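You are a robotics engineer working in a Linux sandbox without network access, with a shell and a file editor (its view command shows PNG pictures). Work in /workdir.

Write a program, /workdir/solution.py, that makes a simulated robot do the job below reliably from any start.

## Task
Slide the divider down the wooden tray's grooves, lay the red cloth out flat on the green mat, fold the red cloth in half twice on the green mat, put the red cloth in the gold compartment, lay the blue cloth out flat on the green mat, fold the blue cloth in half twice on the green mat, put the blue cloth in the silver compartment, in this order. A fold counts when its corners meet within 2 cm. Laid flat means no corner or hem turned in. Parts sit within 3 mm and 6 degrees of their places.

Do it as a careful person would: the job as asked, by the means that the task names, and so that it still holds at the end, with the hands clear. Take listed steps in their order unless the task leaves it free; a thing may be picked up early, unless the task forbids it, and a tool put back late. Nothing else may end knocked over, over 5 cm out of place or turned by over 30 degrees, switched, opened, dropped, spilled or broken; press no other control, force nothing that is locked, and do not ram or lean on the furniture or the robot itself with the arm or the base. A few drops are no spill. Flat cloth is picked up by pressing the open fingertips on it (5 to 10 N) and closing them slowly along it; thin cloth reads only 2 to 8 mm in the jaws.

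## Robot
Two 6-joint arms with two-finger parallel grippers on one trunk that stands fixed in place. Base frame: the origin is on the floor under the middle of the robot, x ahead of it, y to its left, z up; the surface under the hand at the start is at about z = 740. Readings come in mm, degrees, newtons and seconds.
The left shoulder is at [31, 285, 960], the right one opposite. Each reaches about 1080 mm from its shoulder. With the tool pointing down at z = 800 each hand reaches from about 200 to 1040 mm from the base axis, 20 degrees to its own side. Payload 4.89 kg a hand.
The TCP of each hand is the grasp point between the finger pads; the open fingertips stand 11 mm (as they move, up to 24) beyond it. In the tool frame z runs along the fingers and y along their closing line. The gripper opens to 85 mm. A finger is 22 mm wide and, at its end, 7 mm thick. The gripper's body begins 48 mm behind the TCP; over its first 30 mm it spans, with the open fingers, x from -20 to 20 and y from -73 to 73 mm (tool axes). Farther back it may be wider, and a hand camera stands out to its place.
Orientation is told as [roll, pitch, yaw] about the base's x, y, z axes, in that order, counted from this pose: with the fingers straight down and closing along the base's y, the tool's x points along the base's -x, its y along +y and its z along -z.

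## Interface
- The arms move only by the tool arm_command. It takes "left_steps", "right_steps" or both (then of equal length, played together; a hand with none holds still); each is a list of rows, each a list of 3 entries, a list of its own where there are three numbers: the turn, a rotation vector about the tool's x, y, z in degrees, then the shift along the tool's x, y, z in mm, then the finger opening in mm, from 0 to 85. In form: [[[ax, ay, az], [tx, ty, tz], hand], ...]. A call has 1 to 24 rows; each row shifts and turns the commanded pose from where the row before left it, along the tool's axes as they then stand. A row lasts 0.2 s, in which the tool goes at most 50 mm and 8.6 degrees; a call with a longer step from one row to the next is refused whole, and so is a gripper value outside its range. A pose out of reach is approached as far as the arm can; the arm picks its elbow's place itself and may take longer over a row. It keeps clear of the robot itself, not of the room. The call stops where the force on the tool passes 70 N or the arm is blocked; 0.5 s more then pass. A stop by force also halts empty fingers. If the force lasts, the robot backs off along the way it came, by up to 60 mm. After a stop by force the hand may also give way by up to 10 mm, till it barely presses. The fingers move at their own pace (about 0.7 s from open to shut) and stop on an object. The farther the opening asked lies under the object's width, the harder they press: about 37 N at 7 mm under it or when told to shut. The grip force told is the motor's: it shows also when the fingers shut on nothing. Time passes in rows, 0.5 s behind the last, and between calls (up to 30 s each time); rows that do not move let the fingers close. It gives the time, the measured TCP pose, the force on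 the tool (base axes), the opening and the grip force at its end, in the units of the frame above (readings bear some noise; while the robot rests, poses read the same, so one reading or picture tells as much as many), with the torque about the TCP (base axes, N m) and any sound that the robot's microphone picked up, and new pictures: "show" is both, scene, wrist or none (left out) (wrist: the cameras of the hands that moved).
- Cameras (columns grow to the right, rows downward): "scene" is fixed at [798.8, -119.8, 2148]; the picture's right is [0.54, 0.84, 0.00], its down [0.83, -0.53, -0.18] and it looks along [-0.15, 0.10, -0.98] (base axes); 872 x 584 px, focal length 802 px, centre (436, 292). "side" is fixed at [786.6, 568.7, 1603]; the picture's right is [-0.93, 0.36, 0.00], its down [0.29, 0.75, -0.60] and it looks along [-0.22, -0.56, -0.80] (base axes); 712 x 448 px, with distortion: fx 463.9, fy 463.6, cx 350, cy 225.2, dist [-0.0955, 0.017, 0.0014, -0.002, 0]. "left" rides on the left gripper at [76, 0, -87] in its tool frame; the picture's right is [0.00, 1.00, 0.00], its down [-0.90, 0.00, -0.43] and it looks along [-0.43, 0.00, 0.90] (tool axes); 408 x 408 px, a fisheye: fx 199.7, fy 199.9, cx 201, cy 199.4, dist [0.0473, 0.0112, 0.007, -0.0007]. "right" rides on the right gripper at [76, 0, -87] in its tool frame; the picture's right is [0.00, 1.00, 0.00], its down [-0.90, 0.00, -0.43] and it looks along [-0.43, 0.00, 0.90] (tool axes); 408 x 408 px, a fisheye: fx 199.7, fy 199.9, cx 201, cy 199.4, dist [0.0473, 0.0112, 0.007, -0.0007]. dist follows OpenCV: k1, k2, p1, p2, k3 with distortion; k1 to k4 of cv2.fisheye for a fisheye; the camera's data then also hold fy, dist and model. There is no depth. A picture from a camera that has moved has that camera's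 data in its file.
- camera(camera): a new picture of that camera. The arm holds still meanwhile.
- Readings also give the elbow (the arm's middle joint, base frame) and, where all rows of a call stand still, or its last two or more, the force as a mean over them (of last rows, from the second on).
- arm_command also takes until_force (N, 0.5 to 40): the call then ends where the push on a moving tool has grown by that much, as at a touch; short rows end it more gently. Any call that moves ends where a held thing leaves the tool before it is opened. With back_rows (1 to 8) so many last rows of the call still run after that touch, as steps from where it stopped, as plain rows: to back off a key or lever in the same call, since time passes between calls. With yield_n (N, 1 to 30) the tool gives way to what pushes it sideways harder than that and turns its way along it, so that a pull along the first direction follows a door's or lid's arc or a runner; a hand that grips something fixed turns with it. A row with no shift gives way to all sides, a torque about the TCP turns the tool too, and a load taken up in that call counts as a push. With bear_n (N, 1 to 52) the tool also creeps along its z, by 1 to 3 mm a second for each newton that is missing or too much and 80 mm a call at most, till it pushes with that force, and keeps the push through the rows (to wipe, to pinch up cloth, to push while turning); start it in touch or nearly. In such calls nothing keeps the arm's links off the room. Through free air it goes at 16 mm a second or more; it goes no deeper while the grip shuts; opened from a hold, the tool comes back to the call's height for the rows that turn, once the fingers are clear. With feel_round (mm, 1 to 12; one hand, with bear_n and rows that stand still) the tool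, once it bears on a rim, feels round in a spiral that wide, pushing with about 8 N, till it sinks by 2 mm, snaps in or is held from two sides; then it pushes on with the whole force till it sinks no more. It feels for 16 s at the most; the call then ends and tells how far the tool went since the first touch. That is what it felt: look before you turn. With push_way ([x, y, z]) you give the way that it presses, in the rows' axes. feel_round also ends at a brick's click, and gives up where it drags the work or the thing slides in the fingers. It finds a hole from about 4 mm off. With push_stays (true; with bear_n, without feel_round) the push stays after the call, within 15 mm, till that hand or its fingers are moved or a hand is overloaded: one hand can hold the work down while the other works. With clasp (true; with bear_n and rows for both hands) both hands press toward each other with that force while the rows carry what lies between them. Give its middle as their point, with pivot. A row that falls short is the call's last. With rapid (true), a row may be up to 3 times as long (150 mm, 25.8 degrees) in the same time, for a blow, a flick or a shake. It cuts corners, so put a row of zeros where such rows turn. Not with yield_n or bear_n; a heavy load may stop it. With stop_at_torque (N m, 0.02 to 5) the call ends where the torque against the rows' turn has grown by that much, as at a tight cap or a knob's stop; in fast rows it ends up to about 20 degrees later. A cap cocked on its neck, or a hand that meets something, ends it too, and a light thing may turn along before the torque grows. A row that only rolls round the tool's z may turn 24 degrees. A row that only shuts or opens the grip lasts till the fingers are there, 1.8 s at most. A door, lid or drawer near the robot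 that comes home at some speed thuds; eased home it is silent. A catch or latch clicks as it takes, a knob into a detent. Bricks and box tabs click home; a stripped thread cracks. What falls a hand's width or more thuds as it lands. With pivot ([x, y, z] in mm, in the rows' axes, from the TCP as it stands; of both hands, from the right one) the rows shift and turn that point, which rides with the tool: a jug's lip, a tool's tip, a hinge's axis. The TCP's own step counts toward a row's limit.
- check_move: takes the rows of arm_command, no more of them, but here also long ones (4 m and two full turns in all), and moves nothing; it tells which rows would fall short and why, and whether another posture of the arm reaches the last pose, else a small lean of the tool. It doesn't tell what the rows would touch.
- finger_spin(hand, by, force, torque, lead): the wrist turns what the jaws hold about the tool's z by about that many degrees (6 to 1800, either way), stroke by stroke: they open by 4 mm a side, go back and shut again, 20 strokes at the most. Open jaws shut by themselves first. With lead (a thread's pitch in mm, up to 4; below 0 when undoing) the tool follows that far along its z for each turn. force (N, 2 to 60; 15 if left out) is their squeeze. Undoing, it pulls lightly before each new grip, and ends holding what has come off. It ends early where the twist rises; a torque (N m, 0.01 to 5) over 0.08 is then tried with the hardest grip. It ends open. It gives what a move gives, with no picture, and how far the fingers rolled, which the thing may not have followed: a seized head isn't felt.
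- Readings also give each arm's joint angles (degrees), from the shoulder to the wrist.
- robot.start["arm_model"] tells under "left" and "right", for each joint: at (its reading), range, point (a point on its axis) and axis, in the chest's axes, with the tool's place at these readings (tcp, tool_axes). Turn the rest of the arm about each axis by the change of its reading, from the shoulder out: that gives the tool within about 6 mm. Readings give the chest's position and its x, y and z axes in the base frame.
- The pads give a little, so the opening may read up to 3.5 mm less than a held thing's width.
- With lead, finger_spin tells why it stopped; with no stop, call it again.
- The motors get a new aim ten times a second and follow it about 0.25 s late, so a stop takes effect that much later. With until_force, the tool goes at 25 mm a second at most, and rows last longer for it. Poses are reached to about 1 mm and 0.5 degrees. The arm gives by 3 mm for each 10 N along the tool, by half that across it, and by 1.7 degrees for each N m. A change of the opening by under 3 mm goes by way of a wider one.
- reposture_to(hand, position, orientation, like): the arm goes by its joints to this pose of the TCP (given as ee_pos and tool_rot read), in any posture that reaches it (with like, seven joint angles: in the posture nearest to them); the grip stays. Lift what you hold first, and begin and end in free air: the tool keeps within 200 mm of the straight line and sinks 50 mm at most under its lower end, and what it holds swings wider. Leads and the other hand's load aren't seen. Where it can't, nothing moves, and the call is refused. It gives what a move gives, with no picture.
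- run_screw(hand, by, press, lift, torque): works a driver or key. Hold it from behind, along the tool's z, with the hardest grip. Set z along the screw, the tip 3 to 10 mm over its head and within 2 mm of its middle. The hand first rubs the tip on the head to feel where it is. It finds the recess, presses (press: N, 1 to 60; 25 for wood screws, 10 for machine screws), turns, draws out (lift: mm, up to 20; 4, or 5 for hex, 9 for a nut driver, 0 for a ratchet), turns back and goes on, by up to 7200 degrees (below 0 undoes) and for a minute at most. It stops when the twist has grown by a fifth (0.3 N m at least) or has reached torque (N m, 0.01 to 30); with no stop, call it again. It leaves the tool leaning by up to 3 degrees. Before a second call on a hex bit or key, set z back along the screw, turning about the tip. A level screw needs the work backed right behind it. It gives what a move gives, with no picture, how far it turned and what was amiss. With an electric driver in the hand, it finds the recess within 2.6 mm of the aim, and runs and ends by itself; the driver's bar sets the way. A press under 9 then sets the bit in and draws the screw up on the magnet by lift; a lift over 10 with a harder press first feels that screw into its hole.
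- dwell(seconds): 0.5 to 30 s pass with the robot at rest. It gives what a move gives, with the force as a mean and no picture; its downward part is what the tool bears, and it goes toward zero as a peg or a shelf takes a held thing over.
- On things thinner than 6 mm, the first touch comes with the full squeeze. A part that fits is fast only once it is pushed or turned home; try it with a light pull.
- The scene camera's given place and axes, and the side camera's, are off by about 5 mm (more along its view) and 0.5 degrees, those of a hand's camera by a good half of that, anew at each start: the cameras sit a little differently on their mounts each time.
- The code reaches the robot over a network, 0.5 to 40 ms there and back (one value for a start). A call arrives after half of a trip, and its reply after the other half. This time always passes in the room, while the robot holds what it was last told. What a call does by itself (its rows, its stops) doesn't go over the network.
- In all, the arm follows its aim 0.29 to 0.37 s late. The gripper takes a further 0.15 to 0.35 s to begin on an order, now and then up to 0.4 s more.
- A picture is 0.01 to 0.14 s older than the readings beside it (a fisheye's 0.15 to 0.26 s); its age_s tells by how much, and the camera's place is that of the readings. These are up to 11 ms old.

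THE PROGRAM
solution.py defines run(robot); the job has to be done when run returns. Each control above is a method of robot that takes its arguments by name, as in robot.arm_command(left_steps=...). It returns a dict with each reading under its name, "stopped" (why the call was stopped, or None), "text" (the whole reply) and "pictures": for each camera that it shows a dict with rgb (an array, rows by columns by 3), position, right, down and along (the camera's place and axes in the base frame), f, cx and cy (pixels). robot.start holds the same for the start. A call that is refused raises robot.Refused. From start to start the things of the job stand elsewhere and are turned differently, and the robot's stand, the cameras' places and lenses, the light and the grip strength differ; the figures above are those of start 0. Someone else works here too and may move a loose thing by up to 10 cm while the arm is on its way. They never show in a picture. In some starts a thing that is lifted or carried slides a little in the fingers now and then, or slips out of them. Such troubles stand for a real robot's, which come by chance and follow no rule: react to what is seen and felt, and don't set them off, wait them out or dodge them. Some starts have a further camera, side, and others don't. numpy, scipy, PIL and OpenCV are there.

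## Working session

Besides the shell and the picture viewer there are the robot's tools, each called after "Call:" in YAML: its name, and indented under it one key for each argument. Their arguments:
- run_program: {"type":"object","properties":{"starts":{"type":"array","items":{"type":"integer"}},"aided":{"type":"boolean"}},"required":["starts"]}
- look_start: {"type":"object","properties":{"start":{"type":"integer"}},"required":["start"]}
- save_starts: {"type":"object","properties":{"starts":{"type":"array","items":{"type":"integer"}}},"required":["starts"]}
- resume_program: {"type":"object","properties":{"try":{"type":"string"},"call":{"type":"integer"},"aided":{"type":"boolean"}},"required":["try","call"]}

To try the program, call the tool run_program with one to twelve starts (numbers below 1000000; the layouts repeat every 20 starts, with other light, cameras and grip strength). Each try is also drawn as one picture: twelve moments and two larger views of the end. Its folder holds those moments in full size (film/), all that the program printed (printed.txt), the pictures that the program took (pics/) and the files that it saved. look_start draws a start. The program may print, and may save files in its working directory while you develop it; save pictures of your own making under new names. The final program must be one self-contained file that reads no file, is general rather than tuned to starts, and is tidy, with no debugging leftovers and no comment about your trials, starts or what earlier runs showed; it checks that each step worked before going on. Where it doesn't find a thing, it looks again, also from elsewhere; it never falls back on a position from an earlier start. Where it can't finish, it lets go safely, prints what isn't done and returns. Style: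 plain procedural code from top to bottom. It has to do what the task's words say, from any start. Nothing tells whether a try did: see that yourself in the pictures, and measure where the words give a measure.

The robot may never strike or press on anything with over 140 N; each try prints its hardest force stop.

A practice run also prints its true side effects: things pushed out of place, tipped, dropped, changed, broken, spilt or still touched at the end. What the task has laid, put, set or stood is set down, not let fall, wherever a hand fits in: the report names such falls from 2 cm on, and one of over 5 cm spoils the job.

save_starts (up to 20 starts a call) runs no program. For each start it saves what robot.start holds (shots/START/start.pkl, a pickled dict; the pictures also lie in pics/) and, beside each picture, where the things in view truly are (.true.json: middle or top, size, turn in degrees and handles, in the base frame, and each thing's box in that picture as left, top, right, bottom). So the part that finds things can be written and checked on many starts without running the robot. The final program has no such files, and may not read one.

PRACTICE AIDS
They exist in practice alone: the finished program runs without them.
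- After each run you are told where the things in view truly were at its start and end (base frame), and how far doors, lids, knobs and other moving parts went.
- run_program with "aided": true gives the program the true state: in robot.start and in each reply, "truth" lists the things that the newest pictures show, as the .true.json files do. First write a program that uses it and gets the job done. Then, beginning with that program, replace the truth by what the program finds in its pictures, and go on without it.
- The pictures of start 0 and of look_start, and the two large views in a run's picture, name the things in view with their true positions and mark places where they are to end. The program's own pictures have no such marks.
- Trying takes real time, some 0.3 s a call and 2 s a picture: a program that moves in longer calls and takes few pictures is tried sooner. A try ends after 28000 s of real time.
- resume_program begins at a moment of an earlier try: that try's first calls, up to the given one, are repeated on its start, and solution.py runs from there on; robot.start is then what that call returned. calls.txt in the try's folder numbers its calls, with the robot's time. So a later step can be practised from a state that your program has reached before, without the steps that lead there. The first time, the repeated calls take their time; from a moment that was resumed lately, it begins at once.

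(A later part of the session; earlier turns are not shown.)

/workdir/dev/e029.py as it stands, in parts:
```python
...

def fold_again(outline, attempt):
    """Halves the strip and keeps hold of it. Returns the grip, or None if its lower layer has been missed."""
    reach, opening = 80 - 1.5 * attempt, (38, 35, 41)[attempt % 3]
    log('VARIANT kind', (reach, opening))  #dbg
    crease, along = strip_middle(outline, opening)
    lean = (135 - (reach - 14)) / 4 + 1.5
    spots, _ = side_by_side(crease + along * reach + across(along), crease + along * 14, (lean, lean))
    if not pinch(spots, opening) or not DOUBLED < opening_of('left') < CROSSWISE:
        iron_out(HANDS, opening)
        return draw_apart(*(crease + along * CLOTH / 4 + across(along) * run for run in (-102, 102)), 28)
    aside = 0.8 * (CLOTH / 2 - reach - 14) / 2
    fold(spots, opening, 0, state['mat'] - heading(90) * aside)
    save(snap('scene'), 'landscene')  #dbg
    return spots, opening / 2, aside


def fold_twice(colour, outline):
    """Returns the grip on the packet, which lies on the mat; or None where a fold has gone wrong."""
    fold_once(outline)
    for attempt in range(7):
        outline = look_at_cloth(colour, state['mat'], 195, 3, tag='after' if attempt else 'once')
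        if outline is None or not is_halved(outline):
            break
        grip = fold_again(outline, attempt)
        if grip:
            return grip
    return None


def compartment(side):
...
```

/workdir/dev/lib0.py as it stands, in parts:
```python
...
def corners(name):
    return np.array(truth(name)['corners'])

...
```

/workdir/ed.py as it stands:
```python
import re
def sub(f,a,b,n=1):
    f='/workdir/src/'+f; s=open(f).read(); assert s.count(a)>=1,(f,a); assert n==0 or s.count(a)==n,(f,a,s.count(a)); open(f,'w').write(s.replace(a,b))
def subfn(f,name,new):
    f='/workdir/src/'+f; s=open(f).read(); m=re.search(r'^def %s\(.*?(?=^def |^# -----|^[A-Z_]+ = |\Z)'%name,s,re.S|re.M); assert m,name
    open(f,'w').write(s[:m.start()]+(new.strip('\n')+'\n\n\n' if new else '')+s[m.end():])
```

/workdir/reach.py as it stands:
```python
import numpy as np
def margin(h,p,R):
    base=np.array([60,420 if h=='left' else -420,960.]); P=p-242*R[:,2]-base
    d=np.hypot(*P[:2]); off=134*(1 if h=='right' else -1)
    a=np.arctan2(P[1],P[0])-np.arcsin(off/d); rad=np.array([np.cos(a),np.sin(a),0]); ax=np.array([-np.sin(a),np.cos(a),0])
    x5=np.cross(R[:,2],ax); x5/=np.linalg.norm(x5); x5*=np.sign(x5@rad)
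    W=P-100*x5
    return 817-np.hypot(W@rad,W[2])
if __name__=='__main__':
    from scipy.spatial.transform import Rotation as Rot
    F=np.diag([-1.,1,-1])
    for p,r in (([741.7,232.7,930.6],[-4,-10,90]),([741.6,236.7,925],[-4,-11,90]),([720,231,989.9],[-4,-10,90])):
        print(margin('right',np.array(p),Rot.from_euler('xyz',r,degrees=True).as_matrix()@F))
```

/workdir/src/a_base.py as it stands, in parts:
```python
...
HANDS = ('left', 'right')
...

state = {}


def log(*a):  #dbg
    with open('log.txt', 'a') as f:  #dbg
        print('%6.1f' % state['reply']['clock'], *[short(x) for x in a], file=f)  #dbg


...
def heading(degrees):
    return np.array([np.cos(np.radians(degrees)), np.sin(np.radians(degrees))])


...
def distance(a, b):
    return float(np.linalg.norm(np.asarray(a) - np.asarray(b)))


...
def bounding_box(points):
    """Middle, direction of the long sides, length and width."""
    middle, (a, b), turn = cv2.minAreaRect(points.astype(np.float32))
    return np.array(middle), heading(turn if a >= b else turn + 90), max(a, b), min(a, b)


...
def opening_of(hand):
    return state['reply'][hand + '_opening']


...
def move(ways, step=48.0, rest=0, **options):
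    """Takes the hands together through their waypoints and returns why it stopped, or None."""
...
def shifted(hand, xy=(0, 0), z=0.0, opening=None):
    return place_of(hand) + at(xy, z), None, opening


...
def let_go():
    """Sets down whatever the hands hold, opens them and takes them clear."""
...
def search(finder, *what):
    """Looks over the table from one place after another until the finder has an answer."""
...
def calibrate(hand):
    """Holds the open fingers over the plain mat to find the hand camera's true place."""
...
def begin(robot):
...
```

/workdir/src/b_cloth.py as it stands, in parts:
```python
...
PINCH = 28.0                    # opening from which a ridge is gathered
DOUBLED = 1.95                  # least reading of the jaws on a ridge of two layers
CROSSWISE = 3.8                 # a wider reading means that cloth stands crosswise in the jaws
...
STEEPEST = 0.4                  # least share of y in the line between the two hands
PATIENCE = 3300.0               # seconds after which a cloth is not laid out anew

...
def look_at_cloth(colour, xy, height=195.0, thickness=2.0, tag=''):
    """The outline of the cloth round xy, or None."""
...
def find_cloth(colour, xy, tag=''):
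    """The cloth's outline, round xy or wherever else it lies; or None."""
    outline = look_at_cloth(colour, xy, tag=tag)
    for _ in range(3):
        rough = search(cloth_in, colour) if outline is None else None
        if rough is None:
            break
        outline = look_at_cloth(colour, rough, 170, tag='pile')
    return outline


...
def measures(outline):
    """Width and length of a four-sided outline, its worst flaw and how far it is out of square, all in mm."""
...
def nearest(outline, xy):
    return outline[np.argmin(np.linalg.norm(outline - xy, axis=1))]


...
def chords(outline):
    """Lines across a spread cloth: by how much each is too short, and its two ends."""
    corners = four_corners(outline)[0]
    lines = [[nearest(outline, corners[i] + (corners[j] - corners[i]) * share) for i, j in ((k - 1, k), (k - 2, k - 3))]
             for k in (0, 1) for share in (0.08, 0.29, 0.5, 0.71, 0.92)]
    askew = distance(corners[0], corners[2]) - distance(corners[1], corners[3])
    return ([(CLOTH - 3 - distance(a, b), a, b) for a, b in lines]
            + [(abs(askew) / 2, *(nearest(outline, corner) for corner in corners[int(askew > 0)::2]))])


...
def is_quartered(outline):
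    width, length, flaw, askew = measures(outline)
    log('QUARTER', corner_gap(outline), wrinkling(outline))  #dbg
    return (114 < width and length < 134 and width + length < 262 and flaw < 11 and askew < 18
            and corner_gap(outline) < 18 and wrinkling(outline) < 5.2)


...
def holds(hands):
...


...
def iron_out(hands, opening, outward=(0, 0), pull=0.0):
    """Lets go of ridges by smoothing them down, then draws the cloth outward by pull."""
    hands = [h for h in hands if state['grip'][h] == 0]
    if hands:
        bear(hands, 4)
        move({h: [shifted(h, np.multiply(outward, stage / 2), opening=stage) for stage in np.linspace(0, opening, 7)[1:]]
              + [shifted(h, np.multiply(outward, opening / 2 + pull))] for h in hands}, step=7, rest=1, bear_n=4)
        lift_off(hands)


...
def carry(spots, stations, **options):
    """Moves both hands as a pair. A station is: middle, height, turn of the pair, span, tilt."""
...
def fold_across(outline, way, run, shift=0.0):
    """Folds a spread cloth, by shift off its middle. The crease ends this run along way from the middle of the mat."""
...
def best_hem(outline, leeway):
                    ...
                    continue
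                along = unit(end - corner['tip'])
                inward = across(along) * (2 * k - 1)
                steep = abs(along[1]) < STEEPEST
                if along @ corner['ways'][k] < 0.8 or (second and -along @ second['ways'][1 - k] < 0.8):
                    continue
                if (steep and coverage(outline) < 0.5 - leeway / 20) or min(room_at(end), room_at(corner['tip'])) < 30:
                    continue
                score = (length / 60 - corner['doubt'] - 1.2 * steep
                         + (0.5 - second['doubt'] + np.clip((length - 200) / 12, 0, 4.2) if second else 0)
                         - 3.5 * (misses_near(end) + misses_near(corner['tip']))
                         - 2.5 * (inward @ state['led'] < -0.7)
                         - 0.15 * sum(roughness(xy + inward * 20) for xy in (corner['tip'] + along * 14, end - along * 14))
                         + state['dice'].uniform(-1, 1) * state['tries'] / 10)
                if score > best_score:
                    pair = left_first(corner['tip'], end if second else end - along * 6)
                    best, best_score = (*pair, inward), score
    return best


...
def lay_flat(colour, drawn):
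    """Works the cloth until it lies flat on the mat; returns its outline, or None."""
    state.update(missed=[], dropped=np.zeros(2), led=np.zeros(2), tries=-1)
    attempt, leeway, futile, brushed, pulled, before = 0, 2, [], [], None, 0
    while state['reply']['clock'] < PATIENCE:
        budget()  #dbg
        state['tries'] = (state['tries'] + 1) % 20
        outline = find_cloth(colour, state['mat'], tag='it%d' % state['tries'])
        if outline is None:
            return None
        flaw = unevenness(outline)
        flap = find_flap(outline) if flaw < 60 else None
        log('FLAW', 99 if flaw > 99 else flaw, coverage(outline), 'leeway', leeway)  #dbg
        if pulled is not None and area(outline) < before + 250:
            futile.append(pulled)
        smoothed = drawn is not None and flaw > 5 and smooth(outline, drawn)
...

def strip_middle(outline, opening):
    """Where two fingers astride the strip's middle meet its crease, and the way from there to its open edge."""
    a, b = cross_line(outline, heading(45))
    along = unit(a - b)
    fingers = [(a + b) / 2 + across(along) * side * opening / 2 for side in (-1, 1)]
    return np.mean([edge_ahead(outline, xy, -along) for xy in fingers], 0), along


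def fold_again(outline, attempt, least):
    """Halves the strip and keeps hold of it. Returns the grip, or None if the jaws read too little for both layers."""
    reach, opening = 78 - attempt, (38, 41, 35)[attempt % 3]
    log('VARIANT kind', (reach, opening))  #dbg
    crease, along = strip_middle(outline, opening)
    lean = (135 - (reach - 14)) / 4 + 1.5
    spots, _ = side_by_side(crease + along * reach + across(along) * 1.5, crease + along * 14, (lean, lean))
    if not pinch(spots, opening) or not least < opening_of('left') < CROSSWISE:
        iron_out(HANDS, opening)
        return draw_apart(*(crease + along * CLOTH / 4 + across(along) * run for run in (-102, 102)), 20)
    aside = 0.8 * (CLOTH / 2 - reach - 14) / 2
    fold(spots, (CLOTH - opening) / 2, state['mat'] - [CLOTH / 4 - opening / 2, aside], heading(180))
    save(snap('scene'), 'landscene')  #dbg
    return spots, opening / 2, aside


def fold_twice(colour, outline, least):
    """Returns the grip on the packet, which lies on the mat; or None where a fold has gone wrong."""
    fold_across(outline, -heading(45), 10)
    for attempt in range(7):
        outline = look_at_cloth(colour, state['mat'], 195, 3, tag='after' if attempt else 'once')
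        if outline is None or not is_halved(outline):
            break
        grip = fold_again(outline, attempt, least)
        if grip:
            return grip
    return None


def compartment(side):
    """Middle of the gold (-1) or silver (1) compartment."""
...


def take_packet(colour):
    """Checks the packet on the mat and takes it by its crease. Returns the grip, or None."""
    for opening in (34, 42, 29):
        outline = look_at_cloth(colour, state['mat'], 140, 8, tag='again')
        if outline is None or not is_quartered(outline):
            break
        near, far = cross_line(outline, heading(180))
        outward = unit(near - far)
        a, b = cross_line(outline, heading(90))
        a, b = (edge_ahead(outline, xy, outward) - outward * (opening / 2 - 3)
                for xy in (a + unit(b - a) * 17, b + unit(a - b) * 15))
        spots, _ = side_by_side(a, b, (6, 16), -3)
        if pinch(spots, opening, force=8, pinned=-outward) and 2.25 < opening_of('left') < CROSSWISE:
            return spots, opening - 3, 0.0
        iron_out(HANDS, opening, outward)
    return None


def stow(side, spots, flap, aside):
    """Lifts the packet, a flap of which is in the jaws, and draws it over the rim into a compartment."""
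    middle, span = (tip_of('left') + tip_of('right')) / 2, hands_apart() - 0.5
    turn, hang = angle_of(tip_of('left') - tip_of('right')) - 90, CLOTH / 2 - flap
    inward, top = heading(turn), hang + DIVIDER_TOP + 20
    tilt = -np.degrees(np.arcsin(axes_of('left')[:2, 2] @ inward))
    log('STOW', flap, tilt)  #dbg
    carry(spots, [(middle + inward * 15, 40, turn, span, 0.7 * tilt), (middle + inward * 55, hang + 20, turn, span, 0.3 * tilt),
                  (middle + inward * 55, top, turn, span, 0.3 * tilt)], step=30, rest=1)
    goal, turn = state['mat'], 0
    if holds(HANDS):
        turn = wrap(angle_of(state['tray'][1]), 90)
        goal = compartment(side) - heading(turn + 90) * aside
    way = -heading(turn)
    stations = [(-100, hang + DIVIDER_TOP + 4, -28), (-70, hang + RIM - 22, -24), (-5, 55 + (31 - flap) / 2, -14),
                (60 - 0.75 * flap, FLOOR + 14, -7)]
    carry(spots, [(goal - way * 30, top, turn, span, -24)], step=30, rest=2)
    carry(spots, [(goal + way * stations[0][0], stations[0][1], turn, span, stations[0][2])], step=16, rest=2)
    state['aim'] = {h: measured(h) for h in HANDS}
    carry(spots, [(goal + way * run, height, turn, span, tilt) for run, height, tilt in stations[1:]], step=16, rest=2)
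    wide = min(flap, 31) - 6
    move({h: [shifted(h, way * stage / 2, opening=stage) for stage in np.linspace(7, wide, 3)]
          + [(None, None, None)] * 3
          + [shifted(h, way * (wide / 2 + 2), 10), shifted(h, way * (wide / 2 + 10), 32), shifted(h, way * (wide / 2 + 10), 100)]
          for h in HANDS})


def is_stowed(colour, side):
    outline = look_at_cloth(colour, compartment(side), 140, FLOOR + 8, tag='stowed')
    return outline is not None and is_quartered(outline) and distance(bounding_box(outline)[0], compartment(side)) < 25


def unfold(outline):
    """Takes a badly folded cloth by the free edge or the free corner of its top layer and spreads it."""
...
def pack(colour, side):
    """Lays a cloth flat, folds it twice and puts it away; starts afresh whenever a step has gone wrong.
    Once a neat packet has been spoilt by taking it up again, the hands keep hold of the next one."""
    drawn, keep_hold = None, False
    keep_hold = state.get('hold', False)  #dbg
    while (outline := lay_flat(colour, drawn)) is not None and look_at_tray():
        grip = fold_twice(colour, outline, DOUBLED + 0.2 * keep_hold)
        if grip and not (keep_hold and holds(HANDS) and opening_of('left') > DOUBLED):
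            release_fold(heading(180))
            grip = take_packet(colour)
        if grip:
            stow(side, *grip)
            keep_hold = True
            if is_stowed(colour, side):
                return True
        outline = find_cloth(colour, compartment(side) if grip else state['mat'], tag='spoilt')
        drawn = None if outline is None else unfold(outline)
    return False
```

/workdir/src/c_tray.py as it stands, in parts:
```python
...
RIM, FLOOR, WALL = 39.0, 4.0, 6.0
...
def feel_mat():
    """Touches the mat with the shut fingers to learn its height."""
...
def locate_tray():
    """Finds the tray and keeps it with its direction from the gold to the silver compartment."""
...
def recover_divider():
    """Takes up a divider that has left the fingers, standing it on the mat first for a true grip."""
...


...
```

```bash
cd /workdir; cat src/c_tray.py; cat mock.py; ls runs | tail -30; nproc
```

```text
# ---------------------------------------------------------------- mat, tray and divider

TRAY = (348.0, 176.0)
RIM, FLOOR, WALL = 39.0, 4.0, 6.0
DIVIDER = (163.0, 5.0, 46.0)
DIVIDER_TOP = 49.0              # as it stands in its block


def mat_in(picture):
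    patches = outlines(coloured(picture, top_view(picture, AHEAD, 550, 0), 'green'), AHEAD, 60000)
    return bounding_box(max(patches, key=area))[0] if patches else None


def feel_mat():
    """Touches the mat with the shut fingers to learn its height."""
    hand = 'left'
    move({hand: [(at(state['mat'], state['z'] + TIP + 40), None, 0)]}, rest=2)
    if move({hand: [shifted(hand, z=-70)]}, step=4, until_force=3):
        state['z'] = place_of(hand)[2] - TIP + 0.3 * state['reply'][hand + '_wrist_force'][2]
    log('MAT Z', state['z'])  #dbg
    move({hand: [shifted(hand, z=90)]})


def tray_in(picture):
    """Middle and long direction of the wooden frame that fits the tray best."""
    wood = coloured(picture, top_view(picture, AHEAD, 600, RIM / 2), 'wood').astype(np.float32)
    wood = cv2.resize(wood[:-1, :-1], (300, 300), interpolation=cv2.INTER_AREA)
    grid = np.dstack(np.meshgrid(*[np.arange(-220, 221, 4)] * 2, indexing='ij'))
    best, best_score = None, 0.4
    for turn in range(-90, 90, 3):
        way = heading(turn)
        out = np.maximum(np.abs(grid @ way) - TRAY[0] / 2, np.abs(grid @ across(way)) - TRAY[1] / 2) + WALL / 2
        frame, beside = np.abs(out) < 5, np.abs(np.abs(out) - 30) < 5
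        score = cv2.filter2D(wood, -1, frame / frame.sum() - beside / beside.sum(), borderType=cv2.BORDER_CONSTANT)
        if score.max() > best_score:
            cell = np.array(np.unravel_index(score.argmax(), score.shape))
            best, best_score = (AHEAD + 4 * cell - 598, way), score.max()
    log('TRAY SCORE', best_score)  #dbg
    return best


def wood_edge(picture, middle, outward, stations, reach, height):
    """The straight line at which wood ends, sought at stations along an edge through middle; or None."""
    steps = np.arange(-reach, reach, 0.25)
    view = plane_view(picture, middle, across(outward), stations, -steps, height)
    wood = coloured(picture, view, 'wood')
    change = np.linalg.norm(gaussian_filter1d(view, 2, axis=1, order=1), axis=2)
    points = []
    for station, is_wood, steep in zip(stations, wood, change):
        ends = np.nonzero(is_wood[:-1] & ~is_wood[1:])[0]
        ends = [end for end in ends if 6 < end < len(steps) - 8 and is_wood[end - 6:end].all()]
        if ends:
            k = ends[0] - 6 + np.argmax(steep[ends[0] - 6:ends[0] + 7])
            points.append(middle + station * across(outward) + steps[k] * outward)
    points = np.array(points)
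    for limit in (6, 3, 1.5, 0.8):
        if len(points) < 0.3 * len(stations):
            return None
        x, y, x0, y0 = cv2.fitLine(points.astype(np.float32), cv2.DIST_L1, 0, 0.01, 0.01).ravel()
        points = points[np.abs((points - [x0, y0]) @ across([x, y])) < limit]
    return fit_line(points) if len(points) > 1 else None


def measure_tray(picture, middle, way):
    """The tray's exact middle and direction from its rim, seen from above; or None."""
    for reach in (20, 6):
        lines = []
        for k in range(4):
            outward, half = turned(way, 90 * k), TRAY[1 - k % 2] / 2 - 12
            lines.append(wood_edge(picture, middle + outward * TRAY[k % 2] / 2, outward,
                                   np.arange(-half, half, 1.5), reach, RIM))
        if any(line is None for line in lines):
            return None
        a, b, c, d = [crossing(lines[k - 1], lines[k]) for k in range(4)]
        middle, way = crossing((a, c - a), (b, d - b)), unit(a + b - c - d)
    size = np.array([distance(a + b, c + d), distance(a + d, b + c)]) / 2
    log('TRAY', middle, angle_of(way), size)  #dbg
    return (middle, way) if np.abs(size / TRAY - 1).max() < 0.04 else None


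def read_labels(picture, middle, way):
    """1 if the gold compartment lies along way, -1 if against it, else None. GOLD is the stouter word."""
    slenderness = []
    for sign in (1, -1):
        grey = plane_view(picture, middle + sign * way * TRAY[0] / 4, way,
                          np.arange(-55.0, 55), np.arange(-66.0, 66), FLOOR)[..., 1]
        ink = np.argwhere(grey < 0.68 * cv2.dilate(cv2.blur(grey, (5, 5)), np.ones((21, 21))))
        if len(ink) < 150:
            return None
        extent = np.diff(np.percentile(ink, [2, 98], axis=0), axis=0)
        slenderness.append(extent.max() / extent.min())
    log('LABELS', slenderness)  #dbg
    return None if max(slenderness) < 1.12 * min(slenderness) else 1 if slenderness[0] < slenderness[1] else -1


def hand_yaw(way):
    """Yaw at which the left hand's fingers close across way."""
    return wrap(angle_of(way), 180, -80)


def look_at_tray():
    """Measures the tray where it was last seen, or else seeks it. Returns the picture, or None."""
    for height in (150, 190, 130):
        middle, way = state['tray']
        yaw = hand_yaw(across(way))
        picture = view_from('left', middle + heading(yaw) * 50, height, yaw)
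        save(picture, 'tray')  #dbg
        tray = measure_tray(picture, middle, way)
        rough = tray or search(tray_in)
        if rough is not None:
            state['tray'] = (rough[0], rough[1] * np.sign(rough[1] @ way))
        if tray is not None:
            return picture
    return None


def locate_tray():
    """Finds the tray and keeps it with its direction from the gold to the silver compartment."""
    for _ in range(3):
        state['tray'] = search(tray_in)
        picture = state['tray'] and look_at_tray()
        gold = picture and read_labels(picture, *state['tray'])
        if gold:
            state['tray'] = (state['tray'][0], -gold * state['tray'][1])
            return True
    return False


def divider_in(picture, xy):
    """Rough middle and direction of the divider's top edge: the slim piece of wood nearest to xy."""
    view = top_view(picture, state['mat'], 480, state['top'])
    for shade in ('wood', 'dark wood'):
        found = []
        for outline in outlines(coloured(picture, view, shade), state['mat'], 500):
            hull = cv2.convexHull(outline.astype(np.float32))[:, 0].astype(float)
            spans = np.linalg.norm(hull[:, None] - hull, axis=2)
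            a, b = hull[list(np.unravel_index(spans.argmax(), spans.shape))]
            slim = abs(spans.max() - DIVIDER[0]) < 30 and bounding_box(outline)[3] < 90
            if slim and distance((a + b) / 2, state['mat']) < 420:
                found.append(((a + b) / 2, unit(a - b)))
        if found:
            return min(found, key=lambda bar: distance(bar[0], xy))
    return None


def measure_divider(picture, middle, way, stations, height):
    """Middle and direction of the divider's top edge, seen end-on from over the end that lies against way."""
    sides = [wood_edge(picture, middle, sign * across(way), -sign * stations, 14, height) for sign in (1, -1)]
    if any(side is None for side in sides):
        return None
    way = unit(sum(side[1] * np.sign(side[1] @ way) for side in sides))
    a, b = [crossing(side, (middle, across(way))) for side in sides]
    middle = (a + b) / 2
    end = wood_edge(picture, middle - way * DIVIDER[0] / 2, -way, np.linspace(-1.2, 1.2, 7), 25, height)
    log('BAR', 'width', distance(a, b), 'end', end and end[0])  #dbg
    if end is None or not 3 < distance(a, b) < 12:
        return None
    return middle + way * ((end[0] - middle) @ way + DIVIDER[0] / 2), way


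def grip_top(middle, way, top):
    """Grips the standing divider by the middle of its top edge, and lifts it."""
    hand, grasp = 'left', at(middle, state['z'] + top)
    move({hand: [(grasp + [0, 0, 35], down(hand_yaw(way)), 30)]})
    if not move({hand: [(grasp, None, None)]}, step=5, rest=2, until_force=8):
        move({hand: [(None, None, 10), (None, None, 0)]}, rest=2)
        if 1 < opening_of(hand) < 8:
            move({hand: [shifted(hand, z=20)]}, step=8)
            state['top'] = DIVIDER[2]
            move({hand: [shifted(hand, z=60)]})
            if opening_of(hand) > 1:
                return True
    move({hand: [(None, None, 30), shifted(hand, z=90)]})
    return False


def pick_divider():
    """Finds the standing divider, aims at it from close by and takes it."""
    aim, unseen = state.pop('stood', None), 0
    for _ in range(8):
        aim = aim or search(divider_in, state['mat'])
        if aim is None or unseen == 3:
            return False
        yaw = hand_yaw(aim[1])
        picture = view_from('left', aim[0], state['top'] + 60, yaw)
        save(picture, 'divider')  #dbg
        seen = measure_divider(picture, aim[0], heading(yaw), np.r_[-76.0:-50, 50:76], state['top'])
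        log('DIVIDER', seen and seen[0], seen and angle_of(seen[1]), *[(t['centre'], t['yaw']) for t in [truth('dark divider')] if t])  #dbg
        if seen is None or distance(seen[0], aim[0]) > 4 or abs(seen[1] @ across(aim[1])) > 0.03:
            aim, unseen = seen or divider_in(picture, aim[0]), unseen + (seen is None)
        elif grip_top(*seen, state['top']):
            return True
        else:
            aim = None
    return False


def plate_in(picture):
    """Both ends of the divider's broad face, which are the higher the wider they look; or None."""
    dark = coloured(picture, top_view(picture, state['mat'], 480, DIVIDER[1]), 'dark wood').astype(np.uint8)
    dark = cv2.morphologyEx(dark, cv2.MORPH_OPEN, cv2.getStructuringElement(cv2.MORPH_ELLIPSE, (15, 15)))
    for patch in cv2.findContours(dark, cv2.RETR_EXTERNAL, cv2.CHAIN_APPROX_SIMPLE)[0]:
        cv2.fillConvexPoly(dark, cv2.convexHull(patch), 1)
    for outline in sorted(outlines(dark, state['mat'], 3000), key=area, reverse=True):
        middle, way, length, width = bounding_box(outline)
        if 90 < length < 260 and 35 < width < 90:
            along, aside = (outline - middle) @ way, (outline - middle) @ across(way)
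            sides = [(np.abs(along) < 0.38 * length) & (sign * aside > 0) for sign in (1, -1)]
            ends = []
            for end in (-length / 2, length / 2):
                a, b = (np.polyval(np.polyfit(along[side], aside[side], 1), end) for side in sides)
                ray = at(middle + way * end + across(way) * (a + b) / 2, state['z'] + DIVIDER[1]) - picture['position']
                ends.append(picture['position'] + ray * min(1, DIVIDER[2] / max(a - b - 2, 1)))
            return np.array(ends)
    return None


def free_part(picture, middle, way):
    """The point of the fallen divider that has the most room for the fingers beside it."""
    points, costs = [middle + way * run for run in range(-68, 69, 4)], []
    for point in points:
        beside = plane_view(picture, point[:2], unit(way[:2]), np.arange(-16.0, 17), np.r_[-46.0:-30, 31:47],
                            point[2] - state['z'])
        costs.append(coloured(picture, beside, 'wood').mean() + distance(point, middle) / 1500
                     + 0.15 * misses_near(point[:2]))
    return points[np.argmin(costs)]


def find_fallen_divider():
    """The middle of the fallen divider's upper face, the direction of its length and a point to grip; or None."""
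    ends = search(plate_in)
    for _ in range(2):
        if ends is None:
            return None
        yaw = hand_yaw((ends[1] - ends[0])[:2])
        xy = ends.mean(0)[:2] + heading(yaw) * CAMERA_PLACE[0]
        picture = view_from('left', xy + state['dice'].uniform(-10, 10, 2), 135, yaw)
        save(picture, 'plate')  #dbg
        ends = plate_in(picture)
        log('PLATE', ends, *[(t['centre'], t['yaw'], t['tilt']) for t in [truth('dark divider')] if t])  #dbg
    if ends is None or abs(distance(*ends) - DIVIDER[0]) > 30:
        return None
    if ends[:, 2].max() < state['z'] + 22:
        ends[:, 2] = state['z'] + DIVIDER[1]
    middle, way = ends.mean(0), unit(ends[1] - ends[0])
    return middle, way, free_part(picture, middle, way)


def grip_width(hand, point, way):
    """Grips the fallen divider across its width at a point of its upper face, and lifts it."""
    yaw = wrap(angle_of(way), 180, -45 * SIDE[hand])
    axes = tilted(across(unit(way[:2])), -np.degrees(np.arcsin(way[2]))) @ down(yaw)
    inward = axes[:, 2]
    move({hand: [(point - inward * 130, axes, 64), (point - inward * 55, None, None)],
          other(hand): [parked(other(hand))] * 2}, rest=1)
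    move({hand: [(point - inward * 5, None, None)]}, step=3, until_force=3)
    if distance(place_of(hand), point) < 21:
        relief = 3.5 + 0.3 * max(0, state['reply'][hand + '_wrist_force'][2])
        move({hand: [(place_of(hand) - inward * relief, None, None), (None, None, 52), (None, None, 36)]}, rest=3)
    held = 40 < opening_of(hand) < 50
    log('WIDTH', opening_of(hand), point)  #dbg
    move({hand: [(None, None, None if held else 64), shifted(hand, z=20), shifted(hand, z=110)]}, step=20)
    state['missed'] = [] if held else state['missed'] + [point[:2]]
    return held and opening_of(hand) > 40


def hand_over():
    """Passes the divider from the right hand, which has it by its width, to the left, which takes its top edge."""
    way, middle = heading(20), at(state['mat'], state['z'] + 150)
    giver, taker = tilted(way, 45) @ down(20), tilted(way, -45) @ down(-160)
    edge = middle - taker[:, 2] * DIVIDER[2] / 2
    move({'right': [(middle - at(way, 0) * 58 - giver[:, 2] * 20.5, giver, None)],
          'left': [(edge - taker[:, 2] * 150, taker, 30)]}, step=35)
    if opening_of('right') > 40 and not move({'left': [(edge - taker[:, 2] * 40, None, None)]}, rest=1):
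        if not move({'left': [(edge, None, None)]}, step=5, rest=1, until_force=8):
            move({'left': [(None, None, 10), (None, None, 0)]}, rest=2)
    taken = 1 < opening_of('left') < 8
    log('HANDOVER', opening_of('left'), opening_of('right'))  #dbg
    if taken:
        move({'right': [(None, None, 66)]}, rest=2)
        move({'right': [(place_of('right') - giver[:, 2] * 90, None, None), parked('right')]})
    else:
        move({'left': [(None, None, 30), (edge - taker[:, 2] * 150, None, None), parked('left')]})
    return taken


def lay_divider(hand):
    """Lays the divider, held by its width, on the middle of the mat."""
    axes = down(20)
    move({hand: [(at(state['mat'], state['z'] + 130), axes, None), (at(state['mat'], state['z'] + 60), None, None)]},
         step=35)
    move({hand: [(at(state['mat'], state['z'] + TIP - 1), None, None)]}, step=5, rest=1, until_force=15)
    move({hand: [(None, None, 64), (None, None, 64), shifted(hand, z=100)]})


def stand_divider():
    """Stands the divider, held by its top edge, on the mat and lets go of it."""
    hand, z = 'left', state['z'] + DIVIDER[2]
    axes = down(hand_yaw(across(state['tray'][1])))
    move({hand: [(at(state['mat'], z + RIM + 45), axes, None), (at(state['mat'], z + 32), None, None)]}, step=35)
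    move({hand: [(at(state['mat'], z - 18), None, None)]}, step=4, until_force=6)
    move({hand: [(None, None, 9)]}, rest=2)
    move({hand: [(None, None, 30), shifted(hand, z=70)]}, step=20)
    state['stood'] = state['mat'], across(state['tray'][1])


def raise_divider():
    """Brings a fallen divider to the middle of the mat, or from there onto its edge. False if none lies about."""
    found = find_fallen_divider()
    if found is None:
        return False
    middle, way, point = found
    if way[2] != 0 or distance(middle[:2], state['mat']) > 110:
        if grip_width('left', point, way):
            lay_divider('left')
    elif grip_width('right', middle - at(heading(wrap(angle_of(way), 180, 45)), 0) * 58, way):
        if hand_over():
            stand_divider()
        else:
            lay_divider('right')
    return True


def divider_pose(point, offset, height, yaw, pitch=0.0):
    """Waypoint that brings a point of the held divider, given in the tool frame, to offset and height."""
    axes = tilted(across(heading(yaw)), -pitch) @ down(yaw)
    return at(offset, state['z'] + height) - axes @ point, axes, None


def enter_grooves(middle, way):
    """Feels for the far groove with one corner of the divider, levels it and slides it down."""
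    hand, yaw = 'left', hand_yaw(across(way))
    along = heading(yaw)
    corner = np.array([DIVIDER[0] / 2, 0, DIVIDER[2] - 7])
    move({hand: [(at(middle, place_of(hand)[2]), down(yaw), None)]}, step=20)
    if move({hand: [(at(middle, state['z'] + RIM + DIVIDER[2] + 14), None, None)]}, step=5, until_force=4):
        return
    for aside in (0, 2.5, -2.5, 5, -5):
        wall = middle + way * aside - along * (TRAY[1] / 2 - WALL)
        for _ in range(2):
            settle({hand: [divider_pose(corner, wall + along * 4, RIM + 12, yaw, 5)]}, step=20)
        free = state['reply'][hand + '_wrist_force'][2]
        stopped = move({hand: [divider_pose(corner, wall + along * 4, RIM, yaw, 5)]}, step=3, rest=2, until_force=2.5)
        log('ENTER', aside, stopped is not None, state['reply'][hand + '_wrist_force'][2] - free)  #dbg
        if not stopped and state['reply'][hand + '_wrist_force'][2] < free + 2:
            break
    else:
        return
    move({hand: [divider_pose(corner, wall - along * 1.0, RIM, yaw, 5)]}, step=2, rest=1)
    level = [divider_pose(corner, wall - along * 1.5, RIM, yaw, pitch) for pitch in (4, 3, 2, 1, 0)]
    if not move({hand: level}, rest=1, until_force=6):
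        move({hand: [divider_pose(corner, wall - along * 1.0, FLOOR + 1, yaw)]}, step=4, until_force=12)


def insert_divider():
    """Carries the held divider over the tray and slides it down the grooves to the floor."""
    hand, clear = 'left', state['z'] + RIM + DIVIDER[2] + 45
    for _ in range(3):
        middle, way = state['tray']
        move({hand: [(at(middle - way * 25, clear), down(hand_yaw(across(way))), None)]}, step=35, rest=3)
        picture = snap(hand)
        save(picture, 'hover')  #dbg
        tray = measure_tray(picture, middle, way)
        log('HELD', opening_of(hand), *[(t['centre'], t['yaw'], t['tilt']) for t in [truth('dark divider'), truth('wooden cloth tray')] if t])  #dbg
        if opening_of(hand) < 1:
            return
        if tray is not None:
            state['tray'] = tray
            enter_grooves(*tray)
            depth = place_of(hand)[2] - DIVIDER[2] - state['z'] - FLOOR
            log('DEPTH', depth)  #dbg
            if depth < 8:
                move({hand: [(None, None, 30)]}, rest=1)
                move({hand: [shifted(hand, z=60)]}, step=20)
                return
            break
        rough = tray_in(picture)
        if rough is not None:
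            state['tray'] = (rough[0], rough[1] * np.sign(rough[1] @ way))
    move({hand: [(at(place_of(hand), clear), None, None)]}, step=15)
    stand_divider()


def press_home():
    """Presses on the divider if it stands across the tray's middle. Returns how far it stands proud, or None."""
    hand, top = 'left', state['z'] + FLOOR + DIVIDER[2] + TIP
    for height in (120, 145):
        middle, way = state['tray']
        yaw = hand_yaw(across(way))
        picture = view_from(hand, middle, height, yaw)
        save(picture, 'seated')  #dbg
        state['tray'] = middle, way = measure_tray(picture, middle, way) or state['tray']
        bar = measure_divider(picture, middle, heading(yaw), np.arange(-62.0, 62), FLOOR + DIVIDER[2])
        if bar is None or abs((bar[0] - middle) @ way) > 3 or abs(bar[1] @ way) > 0.04:
            continue
        move({hand: [(at(middle, top + 45), down(yaw + 90), 0)]}, rest=1)
        touched = move({hand: [(at(middle, top - 9), None, None)]}, step=3, until_force=12)
        proud = place_of(hand)[2] - top
        log('PROUD', touched is not None, proud)  #dbg
        move({hand: [shifted(hand, z=60)]})
        if touched:
            return proud
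    return None


def recover_divider():
    """Takes up a divider that has left the fingers, standing it on the mat first for a true grip."""
    if 'stood' not in state and not raise_divider() and pick_divider():
        stand_divider()
    return 'stood' in state and pick_divider()


def fit_divider():
    """Slides the divider down its grooves, and begins again where it sticks or slips from the fingers."""
    state['top'] = DIVIDER_TOP
    held = pick_divider()
    for _ in range(20):
        if held:
            insert_divider()
        proud = None if 'stood' in state else press_home()
        if proud is None:
            held = recover_divider()
        elif proud > 2.5:
            held = grip_top(state['tray'][0], across(state['tray'][1]), FLOOR + DIVIDER[2] + proud)
        else:
            return True
    return False


"""Kinematic stand-in: catches coding errors only. usage: mock.py start pkl..."""
import sys,os,pickle,json,glob,numpy as np,inspect,importlib.util,shutil
from scipy.spatial.transform import Rotation as Rot
F=np.diag([-1.,1,-1])
from reach import margin
class Refused(Exception): pass
class Robot:
    Refused=Refused
    def __init__(s,k,files):
        s.start=pickle.load(open(f'/workdir/shots/{k}/start.pkl','rb')); s.files=files; s.t=0
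        j=json.load(open(glob.glob(f'/workdir/shots/{k}/pics/*scene.true.json')[0]))
        s.start['truth']=j if isinstance(j,list) else j.get('things',j)
        s.p={h:np.array(s.start[h+'_ee_pos']) for h in('left','right')}; s.R={h:F.copy() for h in s.p}; s.g={h:85. for h in s.p}; s.last=s.start['pictures']['left']
    def reply(s):
        r=dict(clock=s.t,stopped=None,text='',pictures={})
        for h in s.p:
            r.update({h+'_ee_pos':s.p[h].tolist(),h+'_tool_rot':Rot.from_matrix(s.R[h]@F).as_euler('xyz',degrees=True).tolist(),h+'_opening':max(s.g[h],2.4),h+'_gripper_force':40.,h+'_wrist_force':[0,0,7],h+'_moment':[0,0,0]})
        return r
    def arm_command(s,left_steps=None,right_steps=None,**kw):
        assert not(left_steps and right_steps) or len(left_steps)==len(right_steps)
        for h,rows in(('left',left_steps),('right',right_steps)):
            assert rows is None or 0<len(rows)<=24
            for w,t,g in rows or []:
                k=3 if kw.get('rapid') else 1
                assert np.linalg.norm(w)<=8.6*k and np.linalg.norm(t)<=50*k and 0<=g<=85,(w,t,g)
                json.dumps([w,t,g,kw])
                s.p[h]=s.p[h]+s.R[h]@t; s.R[h]=s.R[h]@Rot.from_rotvec(np.radians(w)).as_matrix(); s.g[h]=g
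                if margin(h,s.p[h],s.R[h])<12: print('REACH',h,s.p[h].round(),round(margin(h,s.p[h],s.R[h])),inspect.stack()[2].function,inspect.stack()[3].function)
                if s.p[h][2]<755 and 'until_force' not in kw: print('LOW',h,s.p[h])
        s.t+=.2*len(left_steps or right_steps)+.5
        names=[f.function for f in inspect.stack()[:4]]
        r=s.reply()
        if 'feel_mat' in names and 'until_force' in kw: s.p['left'][2]=763.5; r=s.reply(); r['stopped']='force'
        if kw.get('until_force')==12: s.p['left'][2]+=6; r=s.reply(); r['stopped']='force'
        return r
    def check_move(s,**kw): return dict(text='all rows can be reached',stopped=None)
    def dwell(s,seconds): return s.reply()
    def camera(s,camera):
        s.start["x"]=0
        names=[f.function for f in inspect.stack()[:6]]
        if camera in('scene','side'): return dict(pictures={camera:s.start['pictures'][camera]},text='',stopped=None)
        if any(n.startswith('look_at_cloth') for n in names) and s.files: s.last=pickle.load(open(s.files.pop(0),'rb'))['pic']
        else:
            for n,f in (('search','s01_search_mat_in'),('look_at_tray','s03_tray'),('pick_divider','s07_divider'),('insert_divider','s08_hover'),('divider_seated','s09_final')):
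                if n in names: s.last=pickle.load(open(f'/workdir/runs/011_start0/{f}.pkl','rb'))['pic']; break
        return dict(pictures={camera:dict(s.last)},text='',stopped=None)
files=[os.path.abspath(f) for f in sys.argv[2:]]
shutil.rmtree('/tmp/mock',ignore_errors=True); os.makedirs('/tmp/mock'); os.chdir('/tmp/mock')
spec=importlib.util.spec_from_file_location('sol','/workdir/solution.py'); m=importlib.util.module_from_spec(spec); spec.loader.exec_module(m)
pk=m.pack; m.pack=lambda c,sd: pk(os.environ.get('COLOUR',c),int(os.environ.get('SIDE',sd)))
m.mount_error=lambda p:np.zeros(3)
m.run(Robot(int(sys.argv[1]),files))
if os.path.exists('log.txt'): print(''.join(l[:170].rstrip()+'\n' for l in open('log.txt') if ' move ' not in l))
030_start27
030_start28
030_start29
030_start30
030_start31
030_start32
030_start33
030_start34
030_start35
031_start12
031_start13
031_start14
031_start15
031_start16
031_start17
031_start18
031_start19
031_start20
031_start21
031_start22
031_start28
032_start0
032_start1
032_start11
032_start2
032_start3
032_start4
032_start6
032_start7
032_start8
2
```

```bash
cd /workdir; cp src/b_cloth.py src/b_cloth_032.py; cp src/a_base.py src/a_base_032.py; cp src/c_tray.py src/c_tray_032.py
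grep -h "Error" runs/0{20,21,22,23,24,25,26,27,28,29,30,31,32}_start*/log.txt | sort | uniq -c
echo; for d in runs/030_start*; do echo $d $(ls $d/pics/*.png | wc -l) $(grep -c "camera" $d/calls.txt) $(grep -c "SEARCH tray_in" $d/log.txt) $(grep -E " (TRAY \[|STOW|LOOK [0-9]+ stowed)" $d/log.txt | awk '{printf "%s:%s ", $1, $2}'); done
echo; for r in 025 026 027 028 029; do for d in runs/${r}_start*; do echo -n "$(grep -c "SEARCH tray_in" $d/log.txt) "; done; echo; done
ls runs/030_start27 | head -30; ls runs/030_start27/pics | head; head -5 runs/030_start27/calls.txt | cut -c1-300; df -h /workdir | tail -1; du -sh runs
```

```text
    112     if state['reply']['clock'] > BUDGET: raise RuntimeError('budget')  #dbg
    112 RuntimeError: budget

runs/030_start24 48 44 1 20.9:TRAY 41.1:TRAY 59.1:TRAY 297.6:TRAY 343.2:STOW 361.8:LOOK 535.0:TRAY 608.7:TRAY
runs/030_start25 52 48 1 19.5:TRAY 39.5:TRAY 103.7:TRAY 120.8:TRAY 354.2:TRAY 402.7:STOW 421.0:LOOK 600.4:TRAY
runs/030_start26 46 42 1 20.5:TRAY 40.2:TRAY 58.0:TRAY 238.2:TRAY 333.4:STOW 351.4:LOOK 525.3:TRAY 644.7:STOW 662.7:LOOK
runs/030_start27 45 41 1 21.9:TRAY 41.0:TRAY 58.9:TRAY 167.4:TRAY 320.8:STOW 338.9:LOOK 645.1:TRAY 686.4:STOW
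runs/030_start28 67 63 1 22.4:TRAY 474.6:TRAY 539.9:STOW 558.5:LOOK
runs/030_start29 41 37 1 20.4:TRAY 40.5:TRAY 58.2:TRAY 243.7:TRAY 353.9:STOW 372.1:LOOK
runs/030_start30 42 38 1 21.1:TRAY 42.1:TRAY 60.5:TRAY 328.4:TRAY 556.9:TRAY 656.1:STOW 674.9:LOOK
runs/030_start31 58 54 1 21.4:TRAY 41.4:TRAY 151.7:TRAY 170.1:TRAY 381.6:TRAY 424.6:STOW 443.2:LOOK 601.5:TRAY
runs/030_start32 40 36 1 21.0:TRAY 41.4:TRAY 59.9:TRAY 362.5:TRAY 641.6:STOW 660.6:LOOK
runs/030_start33 42 38 1 20.6:TRAY 41.3:TRAY 59.1:TRAY 330.7:TRAY 376.9:STOW 395.5:LOOK
runs/030_start34 44 40 1 20.4:TRAY 39.9:TRAY 57.0:TRAY 179.3:TRAY 474.0:TRAY
runs/030_start35 55 51 1 20.5:TRAY 40.2:TRAY 147.2:TRAY 165.6:TRAY 413.7:TRAY

1 1 1 1 1 1 1 1 1 1 1 1 
1 1 1 1 1 1 1 1 1 1 1 1 
1 1 1 1 1 1 1 1 1 1 1 1 
1 1 1 1 1 1 1 1 1 1 1 1 
1 1 1 1 1 1 1 1 1 1 1 1 
calls.txt
film
film.png
log.txt
pics
printed.txt
s01_search_mat_in.pkl
s02_search_tray_in.pkl
s03_tray.pkl
s04_search_divider_in.pkl
s05_divider.pkl
s06_divider.pkl
s07_hover.pkl
s08_seated.pkl
s09_search_cloth_in.pkl
s10_tray.pkl
s11_landscene.pkl
s12_search_cloth_in.pkl
s13_tray.pkl
s14_landscene.pkl
solution.py
v01.pkl
v01.png
v02.pkl
v02.png
v03.pkl
v03.png
v04.pkl
v04.png
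v05.pkl
000_left.json
000_left.png
000_right.json
000_right.png
000_scene.json
000_scene.png
000_side.json
000_side.png
002_left.json
002_left.png
1 3.9 s arm_command
2 3.9 s camera
3 7.1 s arm_command
4 7.1 s camera
5 10.1 s arm_command
/dev/vda        252G  8.3G   73G  11% /
6.4G	runs
```

```bash
cd /workdir; cat > /tmp/e.py <<'EOF'
from ed import sub, subfn
B='b_cloth.py'
sub(B,"DOUBLED = 1.95                  # least reading of the jaws on a ridge of two layers","DOUBLED = 2.15                  # least reading of the jaws on a ridge of two layers")
sub(B,"PATIENCE = 3300.0 ","PATIENCE = 5000.0 ")
sub(B,"def fold_again(outline, attempt, least):","def fold_again(outline, attempt):")
sub(B,"(38, 41, 35)[attempt % 3]","(38, 41)[attempt % 2]")
sub(B,"not least < opening_of('left') < CROSSWISE","not DOUBLED < opening_of('left') < CROSSWISE")
sub(B,"and 2.25 < opening_of('left') < CROSSWISE","and DOUBLED + 0.1 < opening_of('left') < CROSSWISE")
subfn(B,'fold_twice','''
def fold_twice(colour, outline):
    """Returns the grip on the packet, which lies on the mat; or None where a fold has gone wrong."""
    fold_across(outline, -heading(45), 10)
    for attempt in range(7):
        outline = look_at_cloth(colour, state['mat'], 195, 3, tag='after' if attempt else 'once')
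        if not verdict(colour, 'folded once', outline, is_halved):
            break
        grip = fold_again(outline, attempt)
        if grip:
            return grip
    return None
''')
sub(B,'''def strip_middle(outline, opening):''','''def verdict(colour, stage, outline, is_neat):
    """Judges a stage of the folding by the cloth's outline, and prints the result."""
    if outline is None:
        print(f'The {colour} cloth is not where it should be once {stage}.')
        return False
    neat = is_neat(outline)
    width, length = measures(outline)[:2]
    print(f'The {colour} cloth is {"neatly" if neat else "badly"} {stage}: {width:.0f} by {length:.0f} mm.')
    return neat


def strip_middle(outline, opening):''')
sub(B,"""        if outline is None or not is_quartered(outline):
            break
        near""","""        if not verdict(colour, 'folded twice', outline, is_quartered):
            break
        near""")
subfn(B,'is_stowed','''
def is_stowed(colour, side):
    outline = look_at_cloth(colour, compartment(side), 140, FLOOR + 8, tag='stowed')
    inside = outline is not None and distance(bounding_box(outline)[0], compartment(side)) < 25
    return verdict(colour, 'put away', outline if inside else None, is_quartered)
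''')
sub(B,"""        grip = fold_twice(colour, outline, DOUBLED + 0.2 * keep_hold)
        if grip and not (keep_hold and holds(HANDS) and opening_of('left') > DOUBLED):""","""        width, length = measures(outline)[:2]
        print(f'The {colour} cloth lies flat: {width:.0f} by {length:.0f} mm.')
        grip = fold_twice(colour, outline)
        if grip and not (keep_hold and holds(HANDS) and opening_of('left') > DOUBLED - 0.2):""")
# line lengths
sub(B,"""    lines = [[nearest(outline, corners[i] + (corners[j] - corners[i]) * share) for i, j in ((k - 1, k), (k - 2, k - 3))]
             for k""","""    lines = [[nearest(outline, corners[i] + (corners[j] - corners[i]) * share)
              for i, j in ((k - 1, k), (k - 2, k - 3))]
             for k""")
sub(B,"""        move({h: [shifted(h, np.multiply(outward, stage / 2), opening=stage) for stage in np.linspace(0, opening, 7)[1:]]
""","""        stages = np.linspace(0, opening, 7)[1:]
        move({h: [shifted(h, np.multiply(outward, stage / 2), opening=stage) for stage in stages]
""")
sub(B,"""                score = (length / 60 - corner['doubt'] - 1.2 * steep
""","""                grips = corner['tip'] + along * 14, end - along * 14
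                score = (length / 60 - corner['doubt'] - 1.2 * steep
""")
sub(B,"for xy in (corner['tip'] + along * 14, end - along * 14))","for xy in grips)")
sub(B,"""    carry(spots, [(middle + inward * 15, 40, turn, span, 0.7 * tilt), (middle + inward * 55, hang + 20, turn, span, 0.3 * tilt),
""","""    carry(spots, [(middle + inward * 15, 40, turn, span, 0.7 * tilt),
                  (middle + inward * 55, hang + 20, turn, span, 0.3 * tilt),
""")
sub(B,"""          + [shifted(h, way * (wide / 2 + 2), 10), shifted(h, way * (wide / 2 + 10), 32), shifted(h, way * (wide / 2 + 10), 100)]
""","""          + [shifted(h, way * (wide / 2 + run), height) for run, height in ((2, 10), (10, 32), (10, 100))]
""")
sub('c_tray.py',"""        else:
            return True
    return False
""","""        else:
            print('The divider is down in its grooves.')
            return True
    return False
""")
sub('c_tray.py',"""        if proud is None:
            held = recover_divider()""","""        if proud is None:
            print('The divider is not in its grooves; taking it up again.')
            held = recover_divider()""")
open('/workdir/src/z_run.py','w').write('''

# ---------------------------------------------------------------- the job

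def get_ready():
    """Finds the mat and the tray, and checks the hand cameras."""
    state['mat'] = search(mat_in)
    if state['mat'] is None:
        return False
    for hand in ('right', 'left'):
        calibrate(hand)
    feel_mat()
    return locate_tray()


def succeeds(step, *what):
    """Runs a step; lets go and begins it anew where a move is refused or an outline can't be made sense of."""
    for _ in range(3):
        try:
            return step(*what)
        except (state['robot'].Refused, ValueError, IndexError) as trouble:
            print('A step was broken off:', trouble)
            log(traceback.format_exc())  #dbg
            let_go()
    return False


def run(robot):
    begin(robot)
    steps = [('finding the mat and the tray', get_ready),
             ('sliding the divider down its grooves', fit_divider),
             ('folding the red cloth and putting it in the gold compartment', pack, 'red', -1),
             ('folding the blue cloth and putting it in the silver compartment', pack, 'blue', 1)]
    while steps and succeeds(*steps[0][1:]):
        steps.pop(0)
    let_go()
    for name, *_ in steps:
        print('Not done:', name)
''')
EOF
PYTHONPATH=/workdir python3 /tmp/e.py
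cat > tidy.py <<'EOF'
import re,ast,builtins
s=''.join(open('/workdir/src/'+f).read() for f in('a_base.py','c_tray.py','b_cloth.py','z_run.py'))
s=''.join(l for l in s.splitlines(True) if not l.rstrip().endswith('#dbg'))
s=s.replace(", tag='after' if attempt else 'once'","").replace(", tag='it%d' % state['tries']","").replace(", tag=tag","")
s=re.sub(r", tag='\w*'","",s)
head,rest=s.split('\nstate = {}\n')
blocks=re.findall(r'(?:^[A-Z][A-Z_, ]* = .*\n)+',rest,re.M)
for b in blocks: rest=rest.replace(b+'\n\n','')
doc='''"""Fits the divider into the tray, then lays out, folds twice and puts away the red and the blue cloth.

Lengths are in mm, angles in degrees and forces in N. Heights are counted from the mat.
"""
'''
s=doc+head+''.join('\n'+b for b in blocks)+'\nstate = {}                      # the robot, its last reply and what has been seen so far\n'+rest
s=re.sub(r'\n{4,}','\n\n\n',s)
open('/workdir/final.py','w').write(s)
t=ast.parse(s)
for i,l in enumerate(s.splitlines(),1):
    if len(l)>120: print('LONG',i,len(l))
    if re.search(r'\btag\b|dbg|truth',l): print('LEFT',i,l)
glob={n.id for a in t.body if isinstance(a,ast.Assign) for n in ast.walk(a) if isinstance(n,ast.Name) and isinstance(n.ctx,ast.Store)}|{f.name for f in t.body if isinstance(f,ast.FunctionDef)}|{(a.asname or a.name) for i in t.body if isinstance(i,(ast.Import,ast.ImportFrom)) for a in i.names}
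used={n.id for n in ast.walk(t) if isinstance(n,ast.Name) and isinstance(n.ctx,ast.Load)}
print('unused globals',glob-used)
sig={f.name:f for f in t.body if isinstance(f,ast.FunctionDef)}
for f in sig.values():
    st={n.id for n in ast.walk(f) if isinstance(n,ast.Name) and isinstance(n.ctx,ast.Store)}|{n.arg for n in ast.walk(f) if isinstance(n,ast.arg)}
    ld={n.id for n in ast.walk(f) if isinstance(n,ast.Name) and isinstance(n.ctx,ast.Load)}
    if ld-st-glob-set(dir(builtins)): print('UNDEFINED',f.name,ld-st-glob-set(dir(builtins)))
    if st-ld-{'_'}: print('unused local',f.name,st-ld-{'_'})
    if st&glob: print('shadow',f.name,st&glob)
    for c in ast.walk(f):
        if isinstance(c,ast.Call) and isinstance(c.func,ast.Name) and c.func.id in sig and not any(isinstance(a,ast.Starred) for a in c.args):
            a=sig[c.func.id].args; names=[x.arg for x in a.args]
            if (len(c.args)>len(names) and not a.vararg) or len(c.args)+len([k for k in c.keywords if k.arg in names])<len(names)-len(a.defaults) or (not a.kwarg and any(k.arg not in names for k in c.keywords)): print('ARGS',f.name,c.func.id,c.lineno)
print(len(s.splitlines()),'lines')
EOF
python3 tidy.py; sed -n 1,50p final.py
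```

```text
unused globals set()
shadow outlines {'run'}
shadow free_part {'run'}
shadow bluntness {'run'}
shadow fold_across {'run'}
shadow brush {'run'}
shadow fold_again {'run'}
shadow stow {'run'}
UNDEFINED succeeds {'trouble'}
1594 lines
"""Fits the divider into the tray, then lays out, folds twice and puts away the red and the blue cloth.

Lengths are in mm, angles in degrees and forces in N. Heights are counted from the mat.
"""
import re

import cv2
import numpy as np
from scipy.ndimage import gaussian_filter, gaussian_filter1d
from scipy.spatial.transform import Rotation

HANDS = ('left', 'right')
SIDE = {'left': 1, 'right': -1}
FINGERS_DOWN = np.diag([-1.0, 1.0, -1.0])
TIP = 25.0                      # fingertips beyond the TCP, fingers nearly shut
HALF_FINGER = 11.0
CAMERA_PLACE = np.array([76.0, 0.0, -87.0])
CAMERA_TILT = 25.5
TABLE = 740.0                   # until it has been felt
AHEAD = np.array([650.0, 0.0])

TRAY = (348.0, 176.0)
RIM, FLOOR, WALL = 39.0, 4.0, 6.0
DIVIDER = (163.0, 5.0, 46.0)
DIVIDER_TOP = 49.0              # as it stands in its block

CLOTH = 254.0                   # side of a cloth
PINCH = 28.0                    # opening from which a ridge is gathered
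DOUBLED = 2.15                  # least reading of the jaws on a ridge of two layers
CROSSWISE = 3.8                 # a wider reading means that cloth stands crosswise in the jaws
MAT_HALF = np.array([175.0, 195.0])
STEEPEST = 0.4                  # least share of y in the line between the two hands
PATIENCE = 5000.0               # seconds after which a cloth is not laid out anew

state = {}                      # the robot, its last reply and what has been seen so far


# ---------------------------------------------------------------- geometry

def unit(v):
    return np.asarray(v, float) / np.linalg.norm(v)


def across(v):
    return np.array([-v[1], v[0]])


def at(xy, z):
    return np.array([xy[0], xy[1], z], float)
```

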